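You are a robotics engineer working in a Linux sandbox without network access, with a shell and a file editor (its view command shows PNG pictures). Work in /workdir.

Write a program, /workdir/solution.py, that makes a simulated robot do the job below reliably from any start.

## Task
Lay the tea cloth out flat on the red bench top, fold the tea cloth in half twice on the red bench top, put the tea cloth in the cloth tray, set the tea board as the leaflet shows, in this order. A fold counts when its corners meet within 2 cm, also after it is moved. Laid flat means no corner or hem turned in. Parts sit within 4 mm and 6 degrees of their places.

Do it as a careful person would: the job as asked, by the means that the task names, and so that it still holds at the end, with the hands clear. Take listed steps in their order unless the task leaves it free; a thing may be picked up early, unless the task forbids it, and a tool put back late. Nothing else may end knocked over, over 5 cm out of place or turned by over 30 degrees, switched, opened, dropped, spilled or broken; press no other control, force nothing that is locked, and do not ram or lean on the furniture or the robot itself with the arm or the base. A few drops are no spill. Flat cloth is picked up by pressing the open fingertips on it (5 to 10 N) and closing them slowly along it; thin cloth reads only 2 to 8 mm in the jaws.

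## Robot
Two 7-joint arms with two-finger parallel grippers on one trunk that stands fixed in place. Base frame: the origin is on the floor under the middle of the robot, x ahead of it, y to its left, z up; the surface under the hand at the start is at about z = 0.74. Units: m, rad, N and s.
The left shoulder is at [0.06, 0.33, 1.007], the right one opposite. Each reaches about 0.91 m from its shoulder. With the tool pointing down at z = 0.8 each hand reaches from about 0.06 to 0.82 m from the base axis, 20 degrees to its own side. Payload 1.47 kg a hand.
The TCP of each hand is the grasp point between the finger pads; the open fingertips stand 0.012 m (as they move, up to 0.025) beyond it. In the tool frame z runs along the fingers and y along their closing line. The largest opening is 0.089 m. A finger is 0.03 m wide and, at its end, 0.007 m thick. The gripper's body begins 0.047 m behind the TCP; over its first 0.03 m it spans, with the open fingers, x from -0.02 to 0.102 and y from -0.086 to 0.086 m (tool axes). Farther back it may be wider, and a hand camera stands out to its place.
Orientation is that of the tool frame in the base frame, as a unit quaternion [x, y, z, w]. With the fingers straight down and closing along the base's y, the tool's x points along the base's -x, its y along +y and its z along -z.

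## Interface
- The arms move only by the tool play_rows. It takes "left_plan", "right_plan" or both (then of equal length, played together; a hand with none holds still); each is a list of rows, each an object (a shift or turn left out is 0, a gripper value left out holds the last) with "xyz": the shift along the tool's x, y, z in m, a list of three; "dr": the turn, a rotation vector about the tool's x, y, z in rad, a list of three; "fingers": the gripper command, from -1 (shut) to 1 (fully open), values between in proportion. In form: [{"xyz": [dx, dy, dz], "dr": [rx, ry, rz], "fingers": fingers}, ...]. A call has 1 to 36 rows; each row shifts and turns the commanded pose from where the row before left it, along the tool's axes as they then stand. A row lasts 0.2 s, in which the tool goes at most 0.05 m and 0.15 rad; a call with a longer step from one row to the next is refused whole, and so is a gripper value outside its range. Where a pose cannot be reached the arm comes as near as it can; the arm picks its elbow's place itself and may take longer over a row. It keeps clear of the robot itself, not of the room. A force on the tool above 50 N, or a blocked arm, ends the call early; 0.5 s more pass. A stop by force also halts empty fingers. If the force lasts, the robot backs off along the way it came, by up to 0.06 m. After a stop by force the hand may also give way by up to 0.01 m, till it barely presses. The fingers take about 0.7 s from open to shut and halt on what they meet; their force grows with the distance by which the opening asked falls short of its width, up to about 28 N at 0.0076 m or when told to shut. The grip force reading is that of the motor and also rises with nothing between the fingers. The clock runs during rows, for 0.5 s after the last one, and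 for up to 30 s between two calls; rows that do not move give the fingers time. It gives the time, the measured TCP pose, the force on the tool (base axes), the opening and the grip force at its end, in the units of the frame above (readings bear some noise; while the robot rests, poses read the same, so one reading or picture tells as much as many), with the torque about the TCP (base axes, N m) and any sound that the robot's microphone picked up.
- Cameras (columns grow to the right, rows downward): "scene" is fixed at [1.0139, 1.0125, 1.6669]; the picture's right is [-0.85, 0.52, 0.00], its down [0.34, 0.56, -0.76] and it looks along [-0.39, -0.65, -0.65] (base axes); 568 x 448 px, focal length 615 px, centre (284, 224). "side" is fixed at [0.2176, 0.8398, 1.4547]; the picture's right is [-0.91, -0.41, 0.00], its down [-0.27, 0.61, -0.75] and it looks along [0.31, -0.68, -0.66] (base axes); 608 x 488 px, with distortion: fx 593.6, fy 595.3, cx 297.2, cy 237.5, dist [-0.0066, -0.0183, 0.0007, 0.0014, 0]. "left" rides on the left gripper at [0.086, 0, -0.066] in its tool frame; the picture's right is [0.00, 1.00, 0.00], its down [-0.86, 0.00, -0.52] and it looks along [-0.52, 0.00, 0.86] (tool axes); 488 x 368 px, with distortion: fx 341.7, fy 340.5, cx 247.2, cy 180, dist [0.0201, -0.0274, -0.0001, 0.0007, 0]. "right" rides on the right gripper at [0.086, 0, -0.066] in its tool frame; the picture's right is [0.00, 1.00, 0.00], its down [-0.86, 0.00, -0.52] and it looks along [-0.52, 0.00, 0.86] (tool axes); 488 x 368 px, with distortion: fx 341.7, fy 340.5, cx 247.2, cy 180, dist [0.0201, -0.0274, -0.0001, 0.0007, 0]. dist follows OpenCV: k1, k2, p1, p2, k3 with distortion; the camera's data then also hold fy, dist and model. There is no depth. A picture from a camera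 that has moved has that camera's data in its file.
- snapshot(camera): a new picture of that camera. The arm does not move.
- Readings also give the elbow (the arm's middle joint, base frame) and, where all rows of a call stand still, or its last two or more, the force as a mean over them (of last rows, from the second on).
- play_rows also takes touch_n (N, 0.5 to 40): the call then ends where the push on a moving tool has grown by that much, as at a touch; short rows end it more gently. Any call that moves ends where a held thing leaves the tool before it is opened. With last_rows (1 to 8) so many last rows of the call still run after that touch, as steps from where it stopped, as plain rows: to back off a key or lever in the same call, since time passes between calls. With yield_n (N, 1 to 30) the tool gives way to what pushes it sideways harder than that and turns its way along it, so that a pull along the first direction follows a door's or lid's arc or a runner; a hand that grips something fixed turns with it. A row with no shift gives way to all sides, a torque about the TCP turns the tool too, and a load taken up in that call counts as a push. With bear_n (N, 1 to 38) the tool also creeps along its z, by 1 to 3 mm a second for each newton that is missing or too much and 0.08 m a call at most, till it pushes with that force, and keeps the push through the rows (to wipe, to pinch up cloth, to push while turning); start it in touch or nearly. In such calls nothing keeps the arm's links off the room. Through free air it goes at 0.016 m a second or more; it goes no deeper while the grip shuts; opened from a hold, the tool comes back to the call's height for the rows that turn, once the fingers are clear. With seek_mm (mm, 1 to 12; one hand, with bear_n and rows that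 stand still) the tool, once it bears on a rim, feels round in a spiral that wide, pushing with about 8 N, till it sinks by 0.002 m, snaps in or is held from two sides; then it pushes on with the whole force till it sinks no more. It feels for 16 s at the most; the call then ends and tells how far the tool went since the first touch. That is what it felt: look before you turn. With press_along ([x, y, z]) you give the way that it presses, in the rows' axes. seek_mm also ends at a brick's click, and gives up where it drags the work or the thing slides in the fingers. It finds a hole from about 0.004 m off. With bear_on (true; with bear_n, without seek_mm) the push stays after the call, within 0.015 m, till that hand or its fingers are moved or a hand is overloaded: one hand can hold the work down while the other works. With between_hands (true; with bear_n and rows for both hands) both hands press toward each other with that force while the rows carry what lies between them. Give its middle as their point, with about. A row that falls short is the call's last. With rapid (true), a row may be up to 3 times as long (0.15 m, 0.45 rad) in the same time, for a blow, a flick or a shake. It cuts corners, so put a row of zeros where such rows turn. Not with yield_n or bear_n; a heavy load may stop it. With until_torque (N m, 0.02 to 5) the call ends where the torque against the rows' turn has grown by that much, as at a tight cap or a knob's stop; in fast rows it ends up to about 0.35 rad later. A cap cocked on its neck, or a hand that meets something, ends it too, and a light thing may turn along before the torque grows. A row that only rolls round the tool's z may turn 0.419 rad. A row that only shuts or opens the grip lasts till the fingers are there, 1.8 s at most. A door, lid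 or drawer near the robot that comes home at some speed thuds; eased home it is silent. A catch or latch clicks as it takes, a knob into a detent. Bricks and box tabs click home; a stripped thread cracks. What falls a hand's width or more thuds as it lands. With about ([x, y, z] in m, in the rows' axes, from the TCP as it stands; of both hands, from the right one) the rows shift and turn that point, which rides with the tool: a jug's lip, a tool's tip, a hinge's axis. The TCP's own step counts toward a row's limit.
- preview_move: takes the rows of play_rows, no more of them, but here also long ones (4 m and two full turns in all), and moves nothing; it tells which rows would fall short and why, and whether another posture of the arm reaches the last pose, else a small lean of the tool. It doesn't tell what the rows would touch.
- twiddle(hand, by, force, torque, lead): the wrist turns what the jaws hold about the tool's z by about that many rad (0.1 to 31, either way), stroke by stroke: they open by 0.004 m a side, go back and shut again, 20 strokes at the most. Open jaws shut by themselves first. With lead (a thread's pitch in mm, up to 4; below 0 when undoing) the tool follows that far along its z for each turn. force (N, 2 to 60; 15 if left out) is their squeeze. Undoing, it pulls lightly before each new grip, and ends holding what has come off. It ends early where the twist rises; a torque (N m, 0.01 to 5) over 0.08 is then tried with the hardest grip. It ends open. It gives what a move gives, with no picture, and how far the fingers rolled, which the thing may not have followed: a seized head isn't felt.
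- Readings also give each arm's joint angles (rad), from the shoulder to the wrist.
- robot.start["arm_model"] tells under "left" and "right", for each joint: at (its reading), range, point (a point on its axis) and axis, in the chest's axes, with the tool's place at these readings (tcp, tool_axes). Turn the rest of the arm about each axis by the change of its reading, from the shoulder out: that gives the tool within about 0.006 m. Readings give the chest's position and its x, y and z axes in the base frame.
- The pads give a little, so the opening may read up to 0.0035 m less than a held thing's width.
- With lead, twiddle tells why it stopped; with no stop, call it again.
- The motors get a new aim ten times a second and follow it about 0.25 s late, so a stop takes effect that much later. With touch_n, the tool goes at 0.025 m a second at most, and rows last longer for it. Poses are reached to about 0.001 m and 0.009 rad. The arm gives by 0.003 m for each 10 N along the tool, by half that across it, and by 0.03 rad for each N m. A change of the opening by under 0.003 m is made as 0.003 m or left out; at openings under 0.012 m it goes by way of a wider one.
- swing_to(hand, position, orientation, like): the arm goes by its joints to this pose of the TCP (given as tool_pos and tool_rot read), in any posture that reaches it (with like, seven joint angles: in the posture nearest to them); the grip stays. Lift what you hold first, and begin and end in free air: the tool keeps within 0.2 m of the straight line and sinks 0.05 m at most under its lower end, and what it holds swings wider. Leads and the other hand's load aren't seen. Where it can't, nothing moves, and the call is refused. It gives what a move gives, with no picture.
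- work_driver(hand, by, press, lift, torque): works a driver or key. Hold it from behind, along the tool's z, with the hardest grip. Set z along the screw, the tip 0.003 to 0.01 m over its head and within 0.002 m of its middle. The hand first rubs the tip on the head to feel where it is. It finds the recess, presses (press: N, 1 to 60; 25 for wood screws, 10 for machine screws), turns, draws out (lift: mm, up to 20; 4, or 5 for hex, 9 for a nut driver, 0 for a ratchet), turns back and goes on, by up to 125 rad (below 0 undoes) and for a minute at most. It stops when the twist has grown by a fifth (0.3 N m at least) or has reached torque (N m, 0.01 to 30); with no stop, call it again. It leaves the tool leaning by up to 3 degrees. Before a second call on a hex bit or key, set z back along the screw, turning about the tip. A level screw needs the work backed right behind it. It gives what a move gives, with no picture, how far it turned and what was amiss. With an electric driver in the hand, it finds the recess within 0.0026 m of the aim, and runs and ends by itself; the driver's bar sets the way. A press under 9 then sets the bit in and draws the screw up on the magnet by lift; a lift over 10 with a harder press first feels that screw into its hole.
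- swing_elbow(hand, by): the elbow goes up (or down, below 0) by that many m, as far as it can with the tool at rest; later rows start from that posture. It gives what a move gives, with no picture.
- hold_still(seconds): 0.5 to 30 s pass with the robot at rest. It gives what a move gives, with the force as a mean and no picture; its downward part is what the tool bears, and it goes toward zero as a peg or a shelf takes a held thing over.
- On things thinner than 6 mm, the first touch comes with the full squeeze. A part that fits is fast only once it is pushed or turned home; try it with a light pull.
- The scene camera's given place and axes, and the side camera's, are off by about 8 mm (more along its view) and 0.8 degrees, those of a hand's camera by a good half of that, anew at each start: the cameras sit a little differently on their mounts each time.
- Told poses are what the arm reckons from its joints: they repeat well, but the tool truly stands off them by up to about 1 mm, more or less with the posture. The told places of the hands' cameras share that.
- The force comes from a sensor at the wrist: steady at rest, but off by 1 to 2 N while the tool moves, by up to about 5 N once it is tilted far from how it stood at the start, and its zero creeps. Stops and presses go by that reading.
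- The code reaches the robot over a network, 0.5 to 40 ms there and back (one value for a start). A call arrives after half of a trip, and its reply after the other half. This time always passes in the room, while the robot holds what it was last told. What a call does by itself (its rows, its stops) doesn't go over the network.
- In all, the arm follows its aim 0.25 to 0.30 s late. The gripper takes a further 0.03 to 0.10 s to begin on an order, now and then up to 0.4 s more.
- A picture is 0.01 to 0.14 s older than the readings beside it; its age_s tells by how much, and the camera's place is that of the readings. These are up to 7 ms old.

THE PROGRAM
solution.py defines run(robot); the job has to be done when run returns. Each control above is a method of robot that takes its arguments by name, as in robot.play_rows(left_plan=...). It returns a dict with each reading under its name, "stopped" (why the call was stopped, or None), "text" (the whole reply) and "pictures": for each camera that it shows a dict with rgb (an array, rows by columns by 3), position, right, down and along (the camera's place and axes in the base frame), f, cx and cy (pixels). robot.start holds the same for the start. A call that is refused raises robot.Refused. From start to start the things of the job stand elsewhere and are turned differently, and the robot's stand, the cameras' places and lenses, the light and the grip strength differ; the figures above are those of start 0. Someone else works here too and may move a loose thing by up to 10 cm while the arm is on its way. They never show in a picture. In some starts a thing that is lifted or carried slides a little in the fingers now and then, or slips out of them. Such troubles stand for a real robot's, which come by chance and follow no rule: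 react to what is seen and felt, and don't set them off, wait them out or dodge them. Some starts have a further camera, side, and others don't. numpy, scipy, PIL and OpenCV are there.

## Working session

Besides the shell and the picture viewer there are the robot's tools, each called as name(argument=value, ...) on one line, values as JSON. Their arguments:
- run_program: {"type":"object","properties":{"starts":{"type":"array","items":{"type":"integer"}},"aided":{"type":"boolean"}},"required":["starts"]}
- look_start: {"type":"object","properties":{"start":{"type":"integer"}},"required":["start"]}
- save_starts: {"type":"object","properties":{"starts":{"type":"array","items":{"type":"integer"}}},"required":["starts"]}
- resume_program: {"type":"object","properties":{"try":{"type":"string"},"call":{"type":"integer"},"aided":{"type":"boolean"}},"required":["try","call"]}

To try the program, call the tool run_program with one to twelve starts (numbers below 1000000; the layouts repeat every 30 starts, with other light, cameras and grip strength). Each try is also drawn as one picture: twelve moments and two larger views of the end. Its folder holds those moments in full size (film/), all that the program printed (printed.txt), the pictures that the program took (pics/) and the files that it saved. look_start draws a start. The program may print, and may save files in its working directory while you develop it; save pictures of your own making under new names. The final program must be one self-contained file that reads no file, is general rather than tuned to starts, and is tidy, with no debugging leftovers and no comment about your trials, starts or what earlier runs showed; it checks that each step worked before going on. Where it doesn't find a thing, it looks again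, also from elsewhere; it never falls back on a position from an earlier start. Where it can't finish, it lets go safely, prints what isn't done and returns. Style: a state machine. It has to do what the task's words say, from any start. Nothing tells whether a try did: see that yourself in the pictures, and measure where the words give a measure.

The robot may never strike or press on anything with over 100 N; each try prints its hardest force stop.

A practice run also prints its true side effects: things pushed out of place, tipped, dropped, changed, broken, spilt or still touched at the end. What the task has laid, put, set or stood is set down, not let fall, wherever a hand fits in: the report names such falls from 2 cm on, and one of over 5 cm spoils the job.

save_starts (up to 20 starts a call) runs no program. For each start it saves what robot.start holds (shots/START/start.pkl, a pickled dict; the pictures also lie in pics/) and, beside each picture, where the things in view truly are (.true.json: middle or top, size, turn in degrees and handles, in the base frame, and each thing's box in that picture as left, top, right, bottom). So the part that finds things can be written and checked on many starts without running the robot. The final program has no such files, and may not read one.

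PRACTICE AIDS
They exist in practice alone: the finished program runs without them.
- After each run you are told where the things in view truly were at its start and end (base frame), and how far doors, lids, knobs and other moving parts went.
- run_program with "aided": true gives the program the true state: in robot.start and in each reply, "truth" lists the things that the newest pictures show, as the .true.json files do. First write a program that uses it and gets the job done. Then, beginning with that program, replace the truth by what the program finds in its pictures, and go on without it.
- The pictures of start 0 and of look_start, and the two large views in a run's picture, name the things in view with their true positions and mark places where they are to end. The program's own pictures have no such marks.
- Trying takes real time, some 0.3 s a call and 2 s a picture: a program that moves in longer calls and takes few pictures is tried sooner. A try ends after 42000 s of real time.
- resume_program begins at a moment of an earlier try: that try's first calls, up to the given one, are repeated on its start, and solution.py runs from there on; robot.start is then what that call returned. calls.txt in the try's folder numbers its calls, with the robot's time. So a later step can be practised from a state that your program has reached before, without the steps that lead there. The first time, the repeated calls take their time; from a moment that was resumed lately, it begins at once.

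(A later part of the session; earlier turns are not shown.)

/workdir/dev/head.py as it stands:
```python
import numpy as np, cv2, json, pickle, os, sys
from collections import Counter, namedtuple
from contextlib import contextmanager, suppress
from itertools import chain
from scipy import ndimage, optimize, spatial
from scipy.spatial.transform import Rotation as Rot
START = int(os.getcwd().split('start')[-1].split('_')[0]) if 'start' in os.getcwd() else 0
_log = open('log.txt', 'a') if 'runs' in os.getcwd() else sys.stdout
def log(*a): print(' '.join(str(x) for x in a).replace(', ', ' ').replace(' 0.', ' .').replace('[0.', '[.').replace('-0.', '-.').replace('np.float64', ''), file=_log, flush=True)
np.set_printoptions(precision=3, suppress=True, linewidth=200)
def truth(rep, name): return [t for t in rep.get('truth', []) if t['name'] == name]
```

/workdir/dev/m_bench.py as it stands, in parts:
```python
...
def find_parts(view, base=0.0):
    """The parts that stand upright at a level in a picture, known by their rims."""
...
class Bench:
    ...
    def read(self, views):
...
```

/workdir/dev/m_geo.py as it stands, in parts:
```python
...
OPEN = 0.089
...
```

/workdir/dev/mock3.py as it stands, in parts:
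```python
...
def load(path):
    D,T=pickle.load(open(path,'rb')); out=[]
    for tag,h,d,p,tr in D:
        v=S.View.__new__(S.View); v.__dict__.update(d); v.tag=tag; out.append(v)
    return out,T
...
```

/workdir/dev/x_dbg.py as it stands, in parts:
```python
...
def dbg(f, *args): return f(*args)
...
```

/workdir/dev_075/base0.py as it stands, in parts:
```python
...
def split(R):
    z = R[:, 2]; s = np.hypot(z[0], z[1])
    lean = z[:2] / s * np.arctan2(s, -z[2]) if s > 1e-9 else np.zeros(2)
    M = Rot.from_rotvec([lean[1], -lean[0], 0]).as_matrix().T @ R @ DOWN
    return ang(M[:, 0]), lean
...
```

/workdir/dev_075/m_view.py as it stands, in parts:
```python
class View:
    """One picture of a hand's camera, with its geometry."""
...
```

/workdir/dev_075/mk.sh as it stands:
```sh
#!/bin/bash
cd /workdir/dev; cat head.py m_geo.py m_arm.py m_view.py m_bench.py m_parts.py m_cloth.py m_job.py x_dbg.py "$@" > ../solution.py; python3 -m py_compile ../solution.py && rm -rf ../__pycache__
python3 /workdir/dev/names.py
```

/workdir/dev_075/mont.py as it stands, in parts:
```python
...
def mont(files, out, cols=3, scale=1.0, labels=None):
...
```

```bash
cd /workdir; cat dev/m_job.py dev/x_dbg.py; cat dev/seq.sh dev/pics.sh
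```

```text
class Job:
    """The state machine. Each state is a method that returns the name of the next one."""

    STEPS = ("lay the cloth flat", "fold the cloth twice", "put the cloth in the tray", "set the tea board")
    STATES = {  # how often a state may be entered, and the state that follows if it goes wrong
        "wake": (3, "wake"), "clear": (30, "survey"), "survey": (20, "survey"), "shift_heap": (3, "survey"),
        "judge": (70, "survey"), "take_up": (9, "judge"), "hang": (36, "judge"), "open_kite": (30, "judge"),
        "lay_anew": (14, "judge"), "turn_over": (8, "judge"), "smooth": (36, "judge"), "fold": (7, "judge"),
        "stow": (7, "survey"), "judge_tray": (10, "survey"), "set_board": (40, "survey")}

    def __init__(self, robot):
        self.arms = Arms(robot)
        self.bench = Bench(self.arms)
        self.parts = Parts(self.arms, self.bench)
        self.spreader = Spreader(self.arms, self.bench)
        self.folder = Folder(self.arms, self.bench)
        self.done, self.tries = 0, Counter()
        self.cloth_at = self.sight = self.holder = self.length = None
        self.lately = Counter()

    def work(self):
        state = "wake"
        state = dbg(restore, self, state)
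        while state:
            dbg(enter, self, state)
            most, fallback = self.STATES[state]
            self.tries[state] += 1
            self.lately[state] += 1
            if self.tries[state] > most:
                break
            try:
                state = getattr(self, state)()
            except (Trouble, ValueError) as trouble:
                print("%s: %s" % (state, trouble))
                dbg(trouble_log, self, trouble)
                self.let_go()
                state = fallback
        self.let_go()
        if self.done < len(self.STEPS):
            print("Not done: " + ", ".join(self.STEPS[self.done:]))

    def let_go(self):
        """Frees both hands and takes them to their places of rest."""
        for _ in range(3):
            try:
                if self.bench.zone is not None:
                    self.spreader.let_go()
                for hand in HANDS:
                    self.arms.straighten(hand)
                return
            except Trouble as trouble:
                dbg(log, "TROUBLE in let_go", trouble)
                print("letting go: %s" % trouble)
                self.arms.untangle()

    def wake(self):
        for hand in HANDS:
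            self.arms.swing(hand, HOME[hand])
        self.bench.survey()
        self.bench.calibrate()
        self.bench.choose_zone()
        dbg(log, "zone", self.bench.zone, "near", self.bench.near, "far", self.bench.far, "parts", len(self.bench.loose))
        return "clear"

    def survey(self):
        self.bench.survey()
        return "set_board" if self.done >= 3 else "clear"

    def clear(self):
        """Moves one part out of the way of the cloth."""
        bench = self.bench

        def cost(places):
            return (norm(places - part.at) + 0.4 * (reach("left", places) > 0.68) + 9 * (bench.tray.distance(places) < 0.1)
                    + np.where(bench.out_of_way(places) > 0.012, 0, np.inf))

        blocking = sorted((part for part in bench.loose if bench.out_of_way(part.at) < 0), key=lambda part: -bench.out_of_way(part.at))
        for part in blocking:
            if self.parts.move_aside(part, cost):
                return "clear"
        for hand in HANDS:
            self.parts.retire(hand)
        self.cloth_at = bench.heap()
        if self.cloth_at is None:
            return "judge_tray"
        hidden = len(bench.loose) < len(SEATS) and not self.tries["take_up"] and not self.tries["shift_heap"]
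        return "shift_heap" if blocking or hidden else "judge"

    def shift_heap(self):
        """Takes the cloth off parts that it hides or hems in."""
        bench, sight = self.bench, self.spreader.look("left", self.cloth_at, 0.45)
        places = bench.zone + np.mgrid[-0.1:0.11:0.02, -0.2:0.21:0.02].reshape(2, -1).T
        others = np.array([part.at for part in bench.loose] + [sight.centre])
        room = np.min([norm(places[:, None] - others).min(1), bench.inset(places) + 0.04]
                      + [box.distance(places) + 0.04 for box in (bench.board, bench.tray, bench.leaflet)], axis=0)
        self.spreader.set_heap(self.spreader.take_up(sight, 0), places[np.argmax(room)])
        return "survey"

    def judge(self):
        """Looks how the cloth lies, and picks the means to get it flat."""
        sight = self.sight = self.spreader.look("left", self.cloth_at, 0.53)
        self.arms.move({"left": self.arms.rest["left"]})
        self.cloth_at, lately = sight.centre, self.lately
        if self.done == 2 and sight.is_stack():
            return "stow"
        self.done = int(sight.is_flat())
        if self.done:
            return "fold"
        if sight.open_share() > 0.8 and sight.cuts.max() < 0.035 and norm(sight.centre - self.bench.zone) < 0.08:
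            if lately["smooth"] < 2 + (sight.open_share() > 0.9) + (sight.cuts.max() < BLUNT):
                return "smooth"
            if sight.open_share() > 0.93 and sight.cuts.max() > BLUNT and lately["turn_over"] < 2:
                return "turn_over"
        return "lay_anew" if sight.best_hem() and lately["lay_anew"] < 3 else "take_up"

    def take_up(self):
        self.lately.clear()
        self.done, self.length, self.cloth_at = 0, 0.0, self.bench.zone
        self.holder = self.spreader.take_up(self.sight, 2.4 * self.tries["take_up"])
        return "hang"

    def hang(self):
        """Passes the cloth from hand to hand by its lowest tip, till it hangs from a corner."""
        tip = self.spreader.hanging_tip(self.holder, 0.43 if self.length else 0.35)
        self.length = -tip[2]
        if self.length > 0.315:
            return "open_kite"
        self.holder = self.spreader.take_tip(self.holder, tip)
        return "hang"

    def open_kite(self):
        before = self.lately["open_kite"] - 1
        if before == 5:
            raise Trouble("the cloth does not open from this corner")
        opened = self.spreader.open_kite(self.holder, self.length, (0, PI, PI / 2)[before % 3], 0.1 if before < 3 else 0)
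        return "judge" if opened else "open_kite"

    def lay_anew(self):
        self.lately["smooth"], self.cloth_at = 0, self.bench.zone
        self.spreader.lay_anew(self.sight.best_hem(), self.sight.centre)
        return "judge"

    def turn_over(self):
        self.lately["smooth"], self.cloth_at = 0, self.bench.zone
        self.spreader.turn_over(self.sight)
        return "judge"

    def smooth(self):
        self.spreader.smooth(self.sight)
        return "judge"

    def fold(self):
        self.lately.clear()
        self.cloth_at = self.folder.fold_second(self.folder.fold_first(self.sight))
        sight = self.folder.look("left", self.cloth_at, 0.35, 0.008)
        dbg(corner_shots, self, sight, "bench")
        if not sight.is_stack():
            raise Trouble("the folds are not clean")
        self.done = 2
        return "stow"

    def stow(self):
        self.bench.find_tray()
        self.folder.stow(self.folder.look("left", self.cloth_at, 0.35, 0.008))
        return "judge_tray"

    def judge_tray(self):
        """Looks whether the cloth lies in the tray as it was folded; if not, it is taken out again."""
        tray = self.bench.tray
        self.sight = self.folder.look("left", tray.centre, 0.35, 0.013, tray)
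        dbg(corner_shots, self, self.sight, "tray")
        self.arms.move({"left": self.arms.rest["left"]})
        if self.done < 2 or not self.sight.is_stack() or tray.distance(self.sight.edge).max() > 0:
            return "take_up"
        self.done = 3
        return "survey"

    def set_board(self):
        """Checks the board, and brings the next part of the leaflet nearer to it or sets it."""
        bench = self.bench
        view = self.parts.review_board()
        seat = next((seat for seat in SEATS if seat not in bench.seated), None)
        if seat is None:
            self.done = 4
            return None
        bench.loose = [part for part in bench.loose if not part.base]
        bench.loose += self.parts.strays(view, seat)
        parts = sorted((part for part in bench.loose if part.kind is seat.kind), key=lambda part: (-part.base, norm(part.at - bench.board.centre)))
        if not parts:
            raise Trouble("the %s is not in view" % seat.kind.name)
        if not self.parts.bring_near(parts[0], seat):
            self.parts.seat(parts[0], seat)
        return "set_board"
NAME = {'tasting cup': 'cup', 'brewing pot': 'pot', 'tea strainer': 'strainer', 'pot lid': 'lid', 'leaf caddy': 'caddy'}
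def dbg(f, *args): return f(*args)
def save_o(im):
    save_o.n += 1; cv2.imwrite('o%02d.png' % save_o.n, im)
save_o.n = 0
def cl(a):
    t = truth(a.shot, 'tea cloth')
    if t: log('   cloth', np.array(t[0]['own_corners']).tolist(), 'open', t[0]['lies_open'], 'top', t[0]['top_z'])
    return np.array(t[0]['own_corners']) if t else None
def st(a, tag, hs=HANDS):
    l = a.last
    log('  ', tag, *[f"| {h[0]} {a.tip(h)} w{l[h+'_width']}" for h in hs], (l['stopped'] or '')[:20])
def scene(a):
    a.shot = a.robot.snapshot(camera='scene'); return cl(a)
def true_part(a, kind, at):
    T = [t for t in a.shot.get('truth', []) if NAME.get(t['name']) == kind.name]
    return min(T, key=lambda t: norm(np.array(t['centre'][:2]) - at)) if T else None
def part_error(a, part, tag, fresh=False):
    if fresh: save_o(a.view('left' if a.pose('left')[2] < 1 else 'right').rgb[..., ::-1])
    t = true_part(a, part.kind, part.at)
    if not fresh and (not t or norm(part.at - t['centre'][:2]) < 0.002): return
    log(' ', part.kind.name, part.at, tag, t and (np.round(1000 * (part.at - t['centre'][:2]), 1), t['tilt'], t['foot_top_z']), 't', a.last['time'])
def held_error(a, part, at):
    v = a.view('left'); t = true_part(a, part.kind, at); save_o(v.rgb[..., ::-1])
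    pickle.dump((v.__dict__, part.kind.name, at, a.pose('left'), a.shot.get('truth')), open('held%02d.pkl' % save_o.n, 'wb'))
    log('   held', t and (np.round(1000 * (t['centre'][:2] - at), 1), t['tilt'], t['foot_top_z']), 'q', np.round(a.last['left_joint angles'], 1))
def show_sight(self, v, s, G):
    a = self.arms; t = truth(a.shot, 'tea cloth'); C = np.array(t[0]['own_corners']) if t else None
    pickle.dump((v.__dict__, G.low, t), open('sight%02d.pkl' % (save_o.n + 1), 'wb'))
    im = v.plan(G, BENCH_Z + 0.002)[0][::-1, ::-1, ::-1].copy()
    def px(p): return tuple(np.round(np.array(G.shape) - 1 - (p[:2] - G.low) / G.cell).astype(int)[::-1].tolist())
    for k in s.corners:
        for e, l in k.hems: cv2.line(im, px(k.at), px(k.at + e * l), (0, 255, 0) if k.skew < 0.22 else (255, 128, 0), 1)
    if C is not None:
        for k, q in enumerate(C): cv2.circle(im, px(q), 4, (0, 255, 255), 1); cv2.putText(im, str(k), px(q + 0.005), 0, 0.5, (0, 255, 255), 1)
        t = truth(a.shot, 'tea cloth')[0]
        cv2.putText(im, 'open %.2f top %.3f A %.2f' % (t['lies_open'], t['top_z'], s.area / .295 ** 2), (5, 390), 0, 0.6, (0, 255, 255), 1)
    mm = lambda x: np.round(1000 * np.asarray(x)).astype(int)
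    save_o(im); log('  o%d' % save_o.n, 'sides', mm(s.sides), 'area %.3f' % (s.area / .295 ** 2), 'cuts', mm(s.cuts), 'dent', mm(s.dent()), 'true', C is not None and (t['lies_open'], mm(norm(C - np.roll(C, 1, 0))), mm(norm(C[:2] - C[2:]))))
    if C is not None and norm(C - C[0]).max() < 0.08: spread(a, '     ')
def check_tip(self, views, tip):
    a = self.arms; t = truth(a.shot, 'tea cloth'); C = np.array(t[0]['own_corners']) if t else None
    check_tip.n += 1
    pickle.dump(([(v.__dict__, p) for v, p in views], tip, C, self.bench.zone), open('tip%d.pkl' % check_tip.n, 'wb'))
    if C is None or tip is None: return tip
    p = views[-1][1]; C = (C - hung_at(p, np.zeros(3))) @ Rot.from_euler('z', p[3]).as_matrix(); c = C[np.argmin(norm(C - tip))]; log('tip', tip, 'err', tip - c, 'depths', np.sort(-C[:, 2]))
    return tip
check_tip.n = 0
def variant():
    f = '/workdir/dev/variant.txt'; n = int(open(f).read())
    if 'runs' in os.getcwd(): open(f, 'w').write(str(n + 1))
    log('variant', n); return n
def spread(a, tag=''):
    t = truth(a.shot, 'tea cloth')
    if not t: return log(tag, 'not seen')
    C = np.array(t[0]['own_corners']); D = C[:, None] - C[None]
    log(tag, 'max2d %.0f max3d %.0f' % (1000 * norm(D[..., :2]).max(), 1000 * norm(D).max()), np.round(1000 * (C - [*C.mean(0)[:2], .74])).astype(int).tolist(), 'top', t[0]['top_z'])
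def side_shot(a, h, tag=''):
    v = a.view(h); spread(a, tag); save_o(cv2.resize(v.rgb[:300, 60:428, ::-1], (400, 326)))
def top_shot(a, h, p, tag='', d=0.3):
    a.move({h: view_pose(above(p, 0), d, PI, hand=h)}, width=OPEN); v = a.view(h); spread(a, tag)
    G = Grid(np.asarray(p) - 0.13, np.asarray(p) + 0.13, 0.0008); im = v.plan(G, BENCH_Z + 0.005)[0][::-1, ::-1, ::-1].copy()
    for t in truth(a.shot, 'tea cloth'):
        for k, q in enumerate(np.array(t['own_corners'])):
            q = v.ground(v.project(q), BENCH_Z + 0.005); px = tuple(np.round(np.array(G.shape) - 1 - (q[:2] - G.low) / G.cell).astype(int)[::-1].tolist())
            cv2.circle(im, px, 2, (0, 255, 255), -1); cv2.putText(im, str(k), (px[0] + 3, px[1] - 3), 0, 0.4, (0, 255, 255), 1)
    save_o(im); return v
def scene_spread(a, tag):
    a.shot = a.robot.snapshot(camera='scene'); spread(a, tag)
def trouble_log(job, e):
    a = job.arms; log('TROUBLE', e, a.pose('left')[:3], a.pose('right')[:3], 'call', a.robot.n)
    if not isinstance(e, Trouble):
        import traceback; log(traceback.format_exc()[-700:])
def save_board(P, v):
    pickle.dump((v.__dict__, tuple(P.bench.board), P.arms.shot.get('truth')), open('board%02d.pkl' % len(P.bench.seated), 'wb'))
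def corner_shots(job, sight, tag):
    a = job.arms; t = truth(a.shot, 'tea cloth')
    if not t or not CORNER_SHOTS: return
    C = np.array(t[0]['own_corners']); c = sight.quad[np.argmin(norm(sight.quad - C.mean(0)[:2]))]; out = []
    for turn in (0, 0.6, -0.6):
        yaw = angle_of(sight.centre - c) + turn; p = view_pose(above(c, 0.008), 0.17, yaw, -0.2 if turn else 0.3)
        if in_reach('left', p) and job.parts.gaps([p], OPEN, ())[0] > 0.02:
            a.move({'left': [a.pose('left') * [1, 1, 0, 1, 1, 1] + [0, 0, 1, 0, 0, 0], p * [1, 1, 0, 1, 1, 1] + [0, 0, 1, 0, 0, 0], p]}); v = a.view('left'); out.append((v.__dict__, truth(a.shot, 'tea cloth')))
    a.move({'left': a.pose('left') * [1, 1, 0, 1, 1, 1] + [0, 0, 1.03, 0, 0, 0]})
    pickle.dump((out, sight.quad, C), open('corner_%s%02d.pkl' % (tag, save_o.n), 'wb'))
class Counted:
    """Counts the calls, so that the log names resume points."""
    def __init__(self, robot): self.robot, self.start, self.Refused, self.n = robot, robot.start, robot.Refused, 0
    def __getattr__(self, name):
        def call(**k):
            self.n += 1
            r = getattr(self.robot, name)(**k)
            if 'right_elbow' in r and r['right_elbow'][1] < -0.47: log('ELBOW', self.n, np.array(r['right_elbow']), np.array(r['right_joint angles'][:3]), np.array(r['right_tool_pos']))
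            return r
        return call
def flat_state(x):
    if isinstance(x, Part): return ('Part', x.kind.name, x.at, x.base)
    if isinstance(x, Box): return ('Box',) + tuple(x)
    if isinstance(x, list): return [flat_state(y) for y in x]
    if isinstance(x, dict): return {SEATS.index(k): flat_state(y) for k, y in x.items()}
    return x
def full_state(x):
    if isinstance(x, list): return [full_state(y) for y in x]
    if isinstance(x, dict): return {SEATS[k]: full_state(y) for k, y in x.items()}
    if isinstance(x, tuple) and x[0] == 'Part': return Part([k for k in KINDS if k.name == x[1]][0], *x[2:])
    if isinstance(x, tuple) and x[0] == 'Box': return Box(*x[1:])
    return x
def enter(job, state):
    import time
    a = job.arms; log('>', state, 'call', a.robot.n, 't', a.last['time'], 'wall', int(time.time() - enter.t0))
    keep = {k: v for k, v in job.__dict__.items() if isinstance(v, (str, int, float, np.ndarray, dict))}
    pickle.dump((state, a.robot.n, a.mounts, a.rest, {k: flat_state(v) for k, v in job.bench.__dict__.items() if k != 'arms'}, keep), open('state%.1f.pkl' % a.last['time'], 'wb'))
    if state in STOP_AT or a.last['time'] - enter.__dict__.setdefault('s0', a.last['time']) > CAP: raise SystemExit
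import time, glob
enter.t0 = time.time()
def restore(job, state):
    t = job.arms.last['time']
    if t < 1: return state
    F = sorted(glob.glob('/workdir/runs/*_start%d/state*.pkl' % START), key=lambda f: (round(abs(float(f.split('state')[-1][:-4]) - t), 1), f))
    state, job.arms.robot.n, job.arms.mounts, job.arms.rest, B, keep = pickle.load(open(F[0], 'rb')); log('restored', F[0], t)
    job.bench.__dict__.update({k: full_state(v) for k, v in B.items()}); job.__dict__.update(keep); job.tries = Counter(take_up=1); job.lately = Counter(); job.bench.seated = job.bench.seated or {}
    return RESUME.get(state, state)
def run(robot):
    try: Job(Counted(robot)).work()
    except SystemExit: pass
    except Exception:
        import traceback; log(traceback.format_exc()[-900:])
#!/bin/bash
# seq.sh PREFIX : compact state sequence of each run
cd /workdir; python3 - $1 <<'Q'
import sys,glob,re
for d in sorted(glob.glob('runs/%s_*'%sys.argv[1])):
    out=[];wall=0;last=None
    for l in open(d+'/log.txt'):
        if l.startswith('>'):
            w=l.split(); wall=w[-1]; s=w[1]
            k={'judge':'','clear':'c','hang':'h','take_up':'UP','open_kite':'K','lay_anew':'A','smooth':'S','turn_over':'T','set_board':'b','wake':''}.get(s,s)
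            if k: out.append(k+('@'+w[3] if s in('fold','stow','turn_over') else ''))
            last=s
        elif l.startswith('TROUBLE'): out.append('!'+('' if 'let_go' in l else '('+' '.join(l.split()[2:5])+')'))
        elif last=='judge' and ' sides ' in l:
            m=re.search(r'(o\d+) .*area +([\d.]+).*true \(?([\w.]+)',l); out.append('[%s %s]'%(m[1],m[3]))
        elif 'max2d' in l and l.startswith('   '): out.append('<'+l.split()[1]+'>')
        elif l.startswith('zone'): out.append(l.strip()[4:].split('parts')[0])
    print(d[-3:],'wall',wall,' '.join(out).replace('c c','cc').replace('c c','cc').replace('h h','hh').replace('h h','hh'))
Q
#!/bin/bash
# pics.sh cols scale RUN:first-last ... : montage of o*.png
cd /workdir; python3 - "$@" <<'Q'
import sys,glob,os,numpy as np; sys.path.insert(0,'/workdir/dev'); from mont import mont
cols=int(sys.argv[1]); F=[];L=[]
for a in sys.argv[3:]:
    r,n=a.split(':'); p,s=r.split('.'); d=glob.glob('runs/%s_start%s*'%(p,s))[0]; N=[]
    for x in n.split(','):
        x=[int(y) for y in x.split('-')]; N+=range(x[0],x[-1]+1)
    for k in N:
        f=d+'/o%02d.png'%k
        if os.path.exists(f): F.append(f); L.append('%s o%d'%(s,k))
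mont(F,'view/a.png',cols,float(sys.argv[2]),L)
Q
```

```bash
cd /workdir; grep -n "TROUBLE\|^>" runs/076_start226/log.txt | head -20; ls runs/076_start226/pics | tail -12; grep -n "TROUBLE\|^>" runs/076_start214/log.txt | sed -n 1,14p; ls runs/076_start214/pics | tail -24 | tr '\n' ' '; cat dev/mont.py; cat dev/ld.py
```

```text
1:> wake call 0 t .0 wall 0
3:> clear call 42 t 55.0 wall 44
8:> clear call 61 t 86.3 wall 67
10:TROUBLE the pot is not where it was [.42  .581 1.079] [ .66  -.121  .884] call 65
11:> survey call 68 t 100.1 wall 75
12:> clear call 89 t 125.0 wall 95
15:TROUBLE the pot is not where it was [.42  .579 1.081] [ .661 -.113  .886] call 95
17:> survey call 101 t 147.3 wall 109
18:> clear call 122 t 173.9 wall 129
20:TROUBLE the pot is not where it was [.418 .58  1.079] [ .659 -.118  .884] call 125
22:> survey call 131 t 191.2 wall 140
23:> clear call 152 t 216.4 wall 160
25:TROUBLE the pot is not where it was [.419 .581 1.08 ] [ .658 -.121  .885] call 155
27:> survey call 161 t 233.7 wall 173
28:> clear call 182 t 258.1 wall 192
31:TROUBLE the pot is not where it was [.42  .579 1.081] [ .661 -.116  .884] call 188
33:> survey call 194 t 280.2 wall 206
34:> clear call 215 t 306.9 wall 228
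36:TROUBLE the pot is not where it was [.419 .579 1.079] [ .661 -.118  .886] call 218
38:> survey call 224 t 324.2 wall 240
724_right.json
724_right.png
727_left.json
727_left.png
729_right.json
729_right.png
732_left.json
732_left.png
734_right.json
734_right.png
738_right.json
738_right.png
1:> wake call 0 t .0 wall 0
21:> clear call 48 t 64.5 wall 46
37:> clear call 64 t 86.7 wall 63
43:> clear call 88 t 136.4 wall 98
48:> clear call 105 t 162.3 wall 117
53:> clear call 122 t 191.6 wall 144
59:> clear call 146 t 245.0 wall 189
62:TROUBLE the pot is not where it was [.42  .58  1.081] [ .418 -.26   .885] call 153
64:> survey call 159 t 266.9 wall 203
69:> clear call 186 t 299.6 wall 231
71:TROUBLE the pot is not where it was [.419 .581 1.079] [ .418 -.259  .885] call 189
74:> survey call 195 t 314.5 wall 242
75:> clear call 216 t 339.6 wall 263
77:TROUBLE the pot is not where it was [.42  .58  1.081] [ .417 -.26   .885] call 219
869_right.json 869_right.png 872_right.json 872_right.png 880_right.json 880_right.png 889_left.json 889_left.png 891_right.json 891_right.png 894_left.json 894_left.png 896_right.json 896_right.png 899_left.json 899_left.png 901_right.json 901_right.png 904_left.json 904_left.png 906_right.json 906_right.png 910_right.json 910_right.png import sys, cv2, numpy as np
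def mont(files, out, cols=3, scale=1.0, labels=None):
    ims=[]
    for i,f in enumerate(files):
        im=cv2.imread(f) if isinstance(f,str) else f
        if im is None: im=np.zeros((100,100,3),np.uint8)
        im=cv2.resize(im,None,fx=scale,fy=scale,interpolation=cv2.INTER_AREA if scale<1 else cv2.INTER_CUBIC)
        lab=labels[i] if labels else (f[-28:] if isinstance(f,str) else str(i))
        cv2.putText(im,lab,(4,14),0,0.45,(0,255,255),1)
        ims.append(im)
    h=max(i.shape[0] for i in ims); w=max(i.shape[1] for i in ims)
    rows=(len(ims)+cols-1)//cols
    M=np.zeros((rows*h,cols*w,3),np.uint8)
    for k,im in enumerate(ims):
        r,c=divmod(k,cols); M[r*h:r*h+im.shape[0],c*w:c*w+im.shape[1]]=im
    cv2.imwrite(out,M)
if __name__=='__main__':
    mont(sys.argv[4:],sys.argv[1],int(sys.argv[2]),float(sys.argv[3]))
import pickle,cv2,numpy as np,sys,glob
sys.path.insert(0,'/workdir/dev'); from mont import mont
def load(path):
    D,T=pickle.load(open(path,'rb')); out=[]
    for tag,h,d,p,tr in D:
        v=View.__new__(View); v.__dict__.update(d); v.tag,v.hand,v.pose,v.truth=tag,h,p,tr; out.append(v)
    return out,T
```

```bash
cd /workdir; python3 dev/mont.py view/a.png 2 1.0 runs/076_start226/pics/738_right.png runs/076_start214/pics/910_right.png; sed -n 4,10p runs/076_start226/log.txt; cat runs/076_start226/pics/738_right.json | head -c 900
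```

```text
relay caddy left [.458 .122] [.48 .26]
straighten right [ .476 -.48  -.75 ]
   carry 13 top .000 w .0431 lean 0 gap .010 [.458 .117 .808 2.646] [.48  .26  .799 2.976]
   hover [.2 . ]
> clear call 61 t 86.3 wall 67
relay pot right [ .678 -.114] [ .68 -.3 ]
TROUBLE the pot is not where it was [.42  .581 1.079] [ .66  -.121  .884] call 65
{"position": [0.7153, -0.0968, 0.9765], "right": [0.3331, -0.9429, -0.001], "down": [-0.9243, -0.3267, 0.1974], "along": [-0.1865, -0.0649, -0.9803], "f": 341.7, "cx": 247.2, "cy": 180.0, "fy": 340.5, "dist": [0.0201, -0.0274, -0.0001, 0.0007, 0], "model": "radial", "age_s": 0.042}
```

View /workdir/view/a.png

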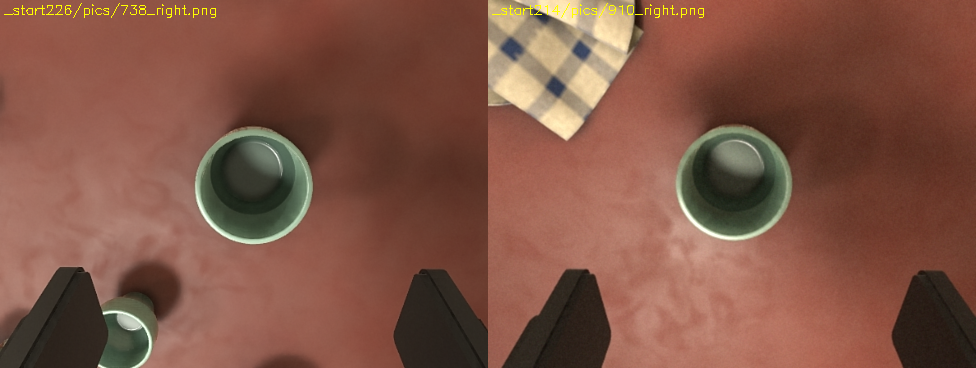

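```bash
cd /workdir; cat > dev/lib.py <<'Q'
import sys,json,glob,pickle,cv2,numpy as np
sys.path.insert(0,'/workdir/dev'); from mont import mont
def src(*edits):
    s=''.join(open('/workdir/dev/'+f).read() for f in 'head.py m_geo.py m_arm.py m_view.py m_bench.py m_parts.py m_cloth.py m_job.py'.split())
    for a,b in edits:
        assert a in s,a; s=s.replace(a,b)
    return s+'\ndef dbg(*a): pass\n'
def pic(f):
    d=json.load(open(f[:-4]+'.json')); d['rgb']=cv2.imread(f)[...,::-1].copy(); return d
Q
cat > /tmp/t.py <<'Q'
import sys; sys.path.insert(0,'/workdir/dev'); from lib import *
exec(src(("        if share > 0.6 and min(odds) < 4.5:","        print(centre.round(3),'share',share,'size',np.round(radius/radii,3),'looks',np.round(looks,2),np.round(odds,1))\n        if share > 0.6 and min(odds) < 4.5:")))
for f in ['runs/076_start226/pics/738_right.png','runs/076_start214/pics/910_right.png']:
    print(f); print([(p.kind.name,p.at) for p in find_parts(View(pic(f),OPEN))])
Q
python3 /tmp/t.py; ls runs/076_start226/pics | head -5; ls runs/076_start226/pics/*.true.json | wc -l; du -sh runs; df -h . | tail -1
```

```text
runs/076_start226/pics/738_right.png
[]
runs/076_start214/pics/910_right.png
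[ 0.471 -0.15 ] share 0.34375 size [0.754 0.828 1.119 0.983 1.131] looks [ 0.43 -0.   -0.03] [10.6  6.9  6.4  3.3  6.8]
[]
000_left.json
000_left.png
000_right.json
000_right.png
000_scene.json
0
3.4G	runs
/dev/vda        252G  5.3G   76G   7% /ls: cannot access 'runs/076_start226/pics/*.true.json': No such file or directory
```

```bash
cd /workdir; cat > /tmp/t.py <<'Q'
import sys; sys.path.insert(0,'/workdir/dev'); from lib import *
exec(src(("        if share > 0.6 and min(odds) < 4.5:","        print(centre.round(3),'share',share,'size',np.round(radius/radii,3),'looks',np.round(looks,2),np.round(odds,1))\n        if share > 0.6 and min(odds) < 4.5:"),
 ("for radius in radii / grid.cell:","for radius in M * radii / grid.cell:"),("    parts = []\n","    parts = []; print(M,np.round([s.max() for s in scores],2))\n")))
for f in ['runs/076_start226/pics/738_right.png','runs/076_start214/pics/910_right.png']:
  for M in (1,1.02,1.04,1.06,1.08):
    print([(p.kind.name,p.at) for p in find_parts(View(pic(f),OPEN))])
Q
python3 /tmp/t.py
```

```text
1 [0.2  0.23 0.24 0.23 0.24]
[]
1.02 [0.37 0.22 0.23 0.23 0.23]
[ 0.675 -0.115] share 0.84375 size [1.069 1.173 1.584 1.392 1.602] looks [ 0.67 -0.03  0.69] [ 1.8  8.4 21.2 16.4 19. ]
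[('pot', array([ 0.679, -0.113]))]
1.04 [0.68 0.22 0.22 0.23 0.23]
[ 0.675 -0.115] share 0.84375 size [1.069 1.173 1.584 1.392 1.602] looks [ 0.67 -0.03  0.69] [ 1.8  8.4 21.2 16.4 19. ]
[('pot', array([ 0.679, -0.113]))]
1.06 [0.81 0.22 0.22 0.22 0.23]
[ 0.675 -0.115] share 0.84375 size [1.069 1.173 1.584 1.392 1.602] looks [ 0.67 -0.03  0.69] [ 1.8  8.4 21.2 16.4 19. ]
[('pot', array([ 0.679, -0.113]))]
1.08 [0.82 0.2  0.22 0.22 0.22]
[ 0.675 -0.115] share 0.84375 size [1.069 1.173 1.584 1.392 1.602] looks [ 0.67 -0.03  0.69] [ 1.8  8.4 21.2 16.4 19. ]
[('pot', array([ 0.679, -0.113]))]
1 [0.23 0.26 0.34 0.36 0.33]
[ 0.471 -0.15 ] share 0.34375 size [0.754 0.828 1.119 0.983 1.131] looks [ 0.43 -0.   -0.03] [10.6  6.9  6.4  3.3  6.8]
[]
1.02 [0.57 0.25 0.36 0.33 0.35]
[ 0.434 -0.258] share 0.84375 size [1.054 1.157 1.563 1.374 1.581] looks [ 0.67 -0.02  0.65] [ 1.3  7.8 20.4 15.7 18.2]
[ 0.47 -0.15] share 0.21875 size [0.748 0.821 1.109 0.975 1.122] looks [ 0.43 -0.01 -0.  ] [10.8  7.1  6.3  3.4  6.6]
[('pot', array([ 0.438, -0.257]))]
1.04 [0.75 0.24 0.39 0.32 0.38]
[ 0.434 -0.258] share 0.84375 size [1.054 1.157 1.563 1.374 1.581] looks [ 0.67 -0.02  0.65] [ 1.3  7.8 20.4 15.7 18.2]
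[ 0.47 -0.15] share 0.21875 size [0.748 0.821 1.109 0.975 1.122] looks [ 0.43 -0.01 -0.  ] [10.8  7.1  6.3  3.4  6.6]
[ 0.494 -0.163] share 0.28125 size [0.725 0.795 1.074 0.944 1.086] looks [ 0.43 -0.    0.  ] [11.4  7.8  5.8  3.7  6.1]
[('pot', array([ 0.438, -0.257]))]
1.06 [0.8  0.23 0.4  0.32 0.4 ]
[ 0.434 -0.258] share 0.84375 size [1.054 1.157 1.563 1.374 1.581] looks [ 0.67 -0.02  0.65] [ 1.3  7.8 20.4 15.7 18.2]
[ 0.47 -0.15] share 0.21875 size [0.748 0.821 1.109 0.975 1.122] looks [ 0.43 -0.01 -0.  ] [10.8  7.1  6.3  3.4  6.6]
[('pot', array([ 0.438, -0.257]))]
1.08 [0.76 0.22 0.41 0.31 0.4 ]
[ 0.434 -0.258] share 0.84375 size [1.054 1.157 1.563 1.374 1.581] looks [ 0.67 -0.02  0.65] [ 1.3  7.8 20.4 15.7 18.2]
[ 0.47  -0.149] share 0.46875 size [0.719 0.789 1.066 0.936 1.078] looks [ 0.43 -0.    0.03] [11.6  8.   5.9  3.8  6. ]
[('pot', array([ 0.438, -0.257]))]
```

```bash
cd /workdir; cat dev/ed.py
```

```text
def edit(path, pairs):
    path='/workdir/dev/'+path; s=open(path).read()
    for old,new in pairs:
        if isinstance(old,tuple):
            i=s.index(old[0]); j=s.index(old[1],i+1) if old[1] else len(s); assert s.count(old[0])==1,old; s=s[:i]+new+s[j:]
        else:
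            assert s.count(old)==1, (path, s.count(old), old); s=s.replace(old,new)
    open(path,'w').write(s)
```

```bash
cd /workdir; for s in 217 220 223 224; do echo == $s; awk '/^> stow/{p=1} /^> (survey|take_up)/{p=0} p' runs/076_start$s/log.txt | grep -v "straighten\|ELBOW" | cut -c1-210; done; ls runs/076_start220 | head -50 | tr '\n' ' '
```

```text
== 217
> stow call 395 t 727.7 wall 1714
  o14 sides [144 148 148 149] area .254 cuts [5 3 2 1] dent 1 true (0.26 array([ 2 11  5  8]) array([ 7 12]))
      max2d 12 max3d 12 [[-1 -4 5] [1 7 3] [-1 3 5] [0 -5 3]] top .764
   held | l [.423 .061 .757] w0.0076 
stow yaw -4.69 turn 1.74 lean [.113 .083] trail [ .191 -.982]
over tray max2d 13 max3d 13 [[6 0 8] [-5 -2 6] [-7 0 6] [5 3 7]] top .788
> judge_tray call 412 t 764.3 wall 1839
  o15 sides [151 108 149 132] area .211 cuts [12  3  3  2] dent 11 true (0.21 array([ 4 11  4 13]) array([13 11]))
      max2d 13 max3d 13 [[6 0 9] [-4 -2 6] [-7 0 7] [6 3 7]] top .781
== 220
> stow call 579 t 1072.1 wall 1682
  o13 sides [155 147 144 147] area .258 cuts [8 3 2 5] dent 2 true (0.27 array([22  3 15  5]) array([18 19]))
      max2d 15 max3d 22 [[4 6 1] [3 5 4] [-4 -3 15] [-4 -7 17]] top .761
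   held | l [.414 .086 .759] w0.0065 
stow yaw -1.49 turn -.55 lean [. .] trail [-.891  .454]
over tray max2d 14 max3d 22 [[3 3 6] [3 3 9] [2 -1 23] [-8 -6 23]] top .781
> judge_tray call 596 t 1107.3 wall 1812
  o14 sides [149 148 149 139] area .248 cuts [3 2 4 9] dent 3 true (0.25 array([20  3 14 10]) array([17 19]))
      max2d 14 max3d 20 [[2 3 6] [3 3 9] [1 0 23] [-8 -5 22]] top .772
== 223
> stow call 417 t 774.7 wall 1431
  o12 sides [144 148 147 145] area .250 cuts [2 4 4 2] dent 1 true (0.26 array([ 1 17 20  7]) array([ 7 17]))
      max2d 20 max3d 20 [[-1 4 8] [-1 -13 5] [2 7 2] [-2 4 7]] top .761
   held | l [.41  .12  .758] w0.0115 
stow yaw -1.48 turn -.42 lean [. .] trail [-.946  .326]
over tray max2d 105 max3d 105 [[25 17 11] [17 0 13] [-68 -29 1] [25 14 10]] top .788
> judge_tray call 434 t 809.7 wall 1541
  o13 sides [188 146 161 139] area .287 cuts [ 4 -2 -2  9] dent 17 true (0.29 array([  3  19  93 106]) array([107  17]))
> stow call 712 t 1362.8 wall 2863
== 224
> stow call 430 t 779.0 wall 1480
  o12 sides [149 153 146 146] area .258 cuts [3 3 2 3] dent 1 true (0.27 array([ 8  8 10  6]) array([11 11]))
      max2d 8 max3d 11 [[-3 3 9] [-1 -5 9] [4 -1 1] [-1 2 1]] top .758
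   held | l [.413 .096 .758] w0.0129 
TROUBLE the pinch holds no cloth [.413 .096 .782] [ .401 -.548  1.079] call 441
> stow call 484 t 865.1 wall 1574
  o14 sides [124 155 140 148] area .232 cuts [4 2 5 6] dent 4 true (0.24 array([ 8  8 10  5]) array([11 10]))
      max2d 8 max3d 11 [[-2 3 9] [-2 -5 8] [4 -1 1] [0 2 1]] top .772
   held | l [.39  .091 .758] w0.0073 
stow yaw -1.54 turn .06 lean [. .] trail [-.996 -.087]
over tray max2d 11 max3d 15 [[-4 3 14] [-4 -5 17] [6 -1 6] [1 2 6]] top .795
> judge_tray call 500 t 896.8 wall 1690
  o15 sides [ 96 160 114 147] area .189 cuts [ 2  0 12 19] dent 11 true (0.19 array([ 9  7 12  6]) array([12 11]))
      max2d 9 max3d 12 [[-4 3 14] [-3 -5 14] [5 -1 6] [0 3 6]] top .787
board00.pkl board01.pkl calls.txt corner_bench12.pkl corner_tray14.pkl film film.png log.txt o01.png o02.png o03.png o04.png o05.png o06.png o07.png o08.png o09.png o10.png o11.png o12.png o13.png o14.png pics printed.txt sight01.pkl sight02.pkl sight03.pkl sight04.pkl sight05.pkl sight06.pkl sight07.pkl sight08.pkl sight09.pkl sight11.pkl sight12.pkl sight13.pkl sight14.pkl solution.py state0.0.pkl state1072.1.pkl state1107.3.pkl state1132.4.pkl state1163.3.pkl state117.1.pkl state1190.0.pkl state1238.8.pkl state1275.6.pkl state1337.9.pkl state153.2.pkl state179.5.pkl 
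```

```bash
cd /workdir; python3 - <<'Q'
import pickle,glob
d=pickle.load(open('/workdir/runs/076_start220/sight14.pkl','rb')); print(d[2])
Q
```

```text
[{'name': 'tea cloth', 'centre': [0.689, 0.44, 0.751], 'corners': [[0.669, 0.535, 0.746], [0.592, 0.408, 0.747], [0.72, 0.338, 0.746], [0.778, 0.471, 0.759]], 'top_z': 0.772, 'own_corners': [[0.669, 0.535, 0.746], [0.67, 0.535, 0.749], [0.668, 0.532, 0.763], [0.659, 0.527, 0.762]], 'lies_open': 0.25}]
```

```bash
cd /workdir; python3 - <<'Q'
import pickle,glob,sys,cv2
sys.path.insert(0,'dev'); from mont import mont
I=[];L=[]
for s,a,b in ((217,14,15),(220,13,14),(224,12,15),(223,12,13)):
    for k in (a,b):
        d=pickle.load(open('runs/076_start%d/sight%02d.pkl'%(s,k),'rb'))[0]; I.append(d['rgb'][20:290,100:400,::-1].copy()); L.append('%d o%d'%(s,k))
mont(I,'view/a.png',4,1.15,L)
Q
```

```text
(no output)
```

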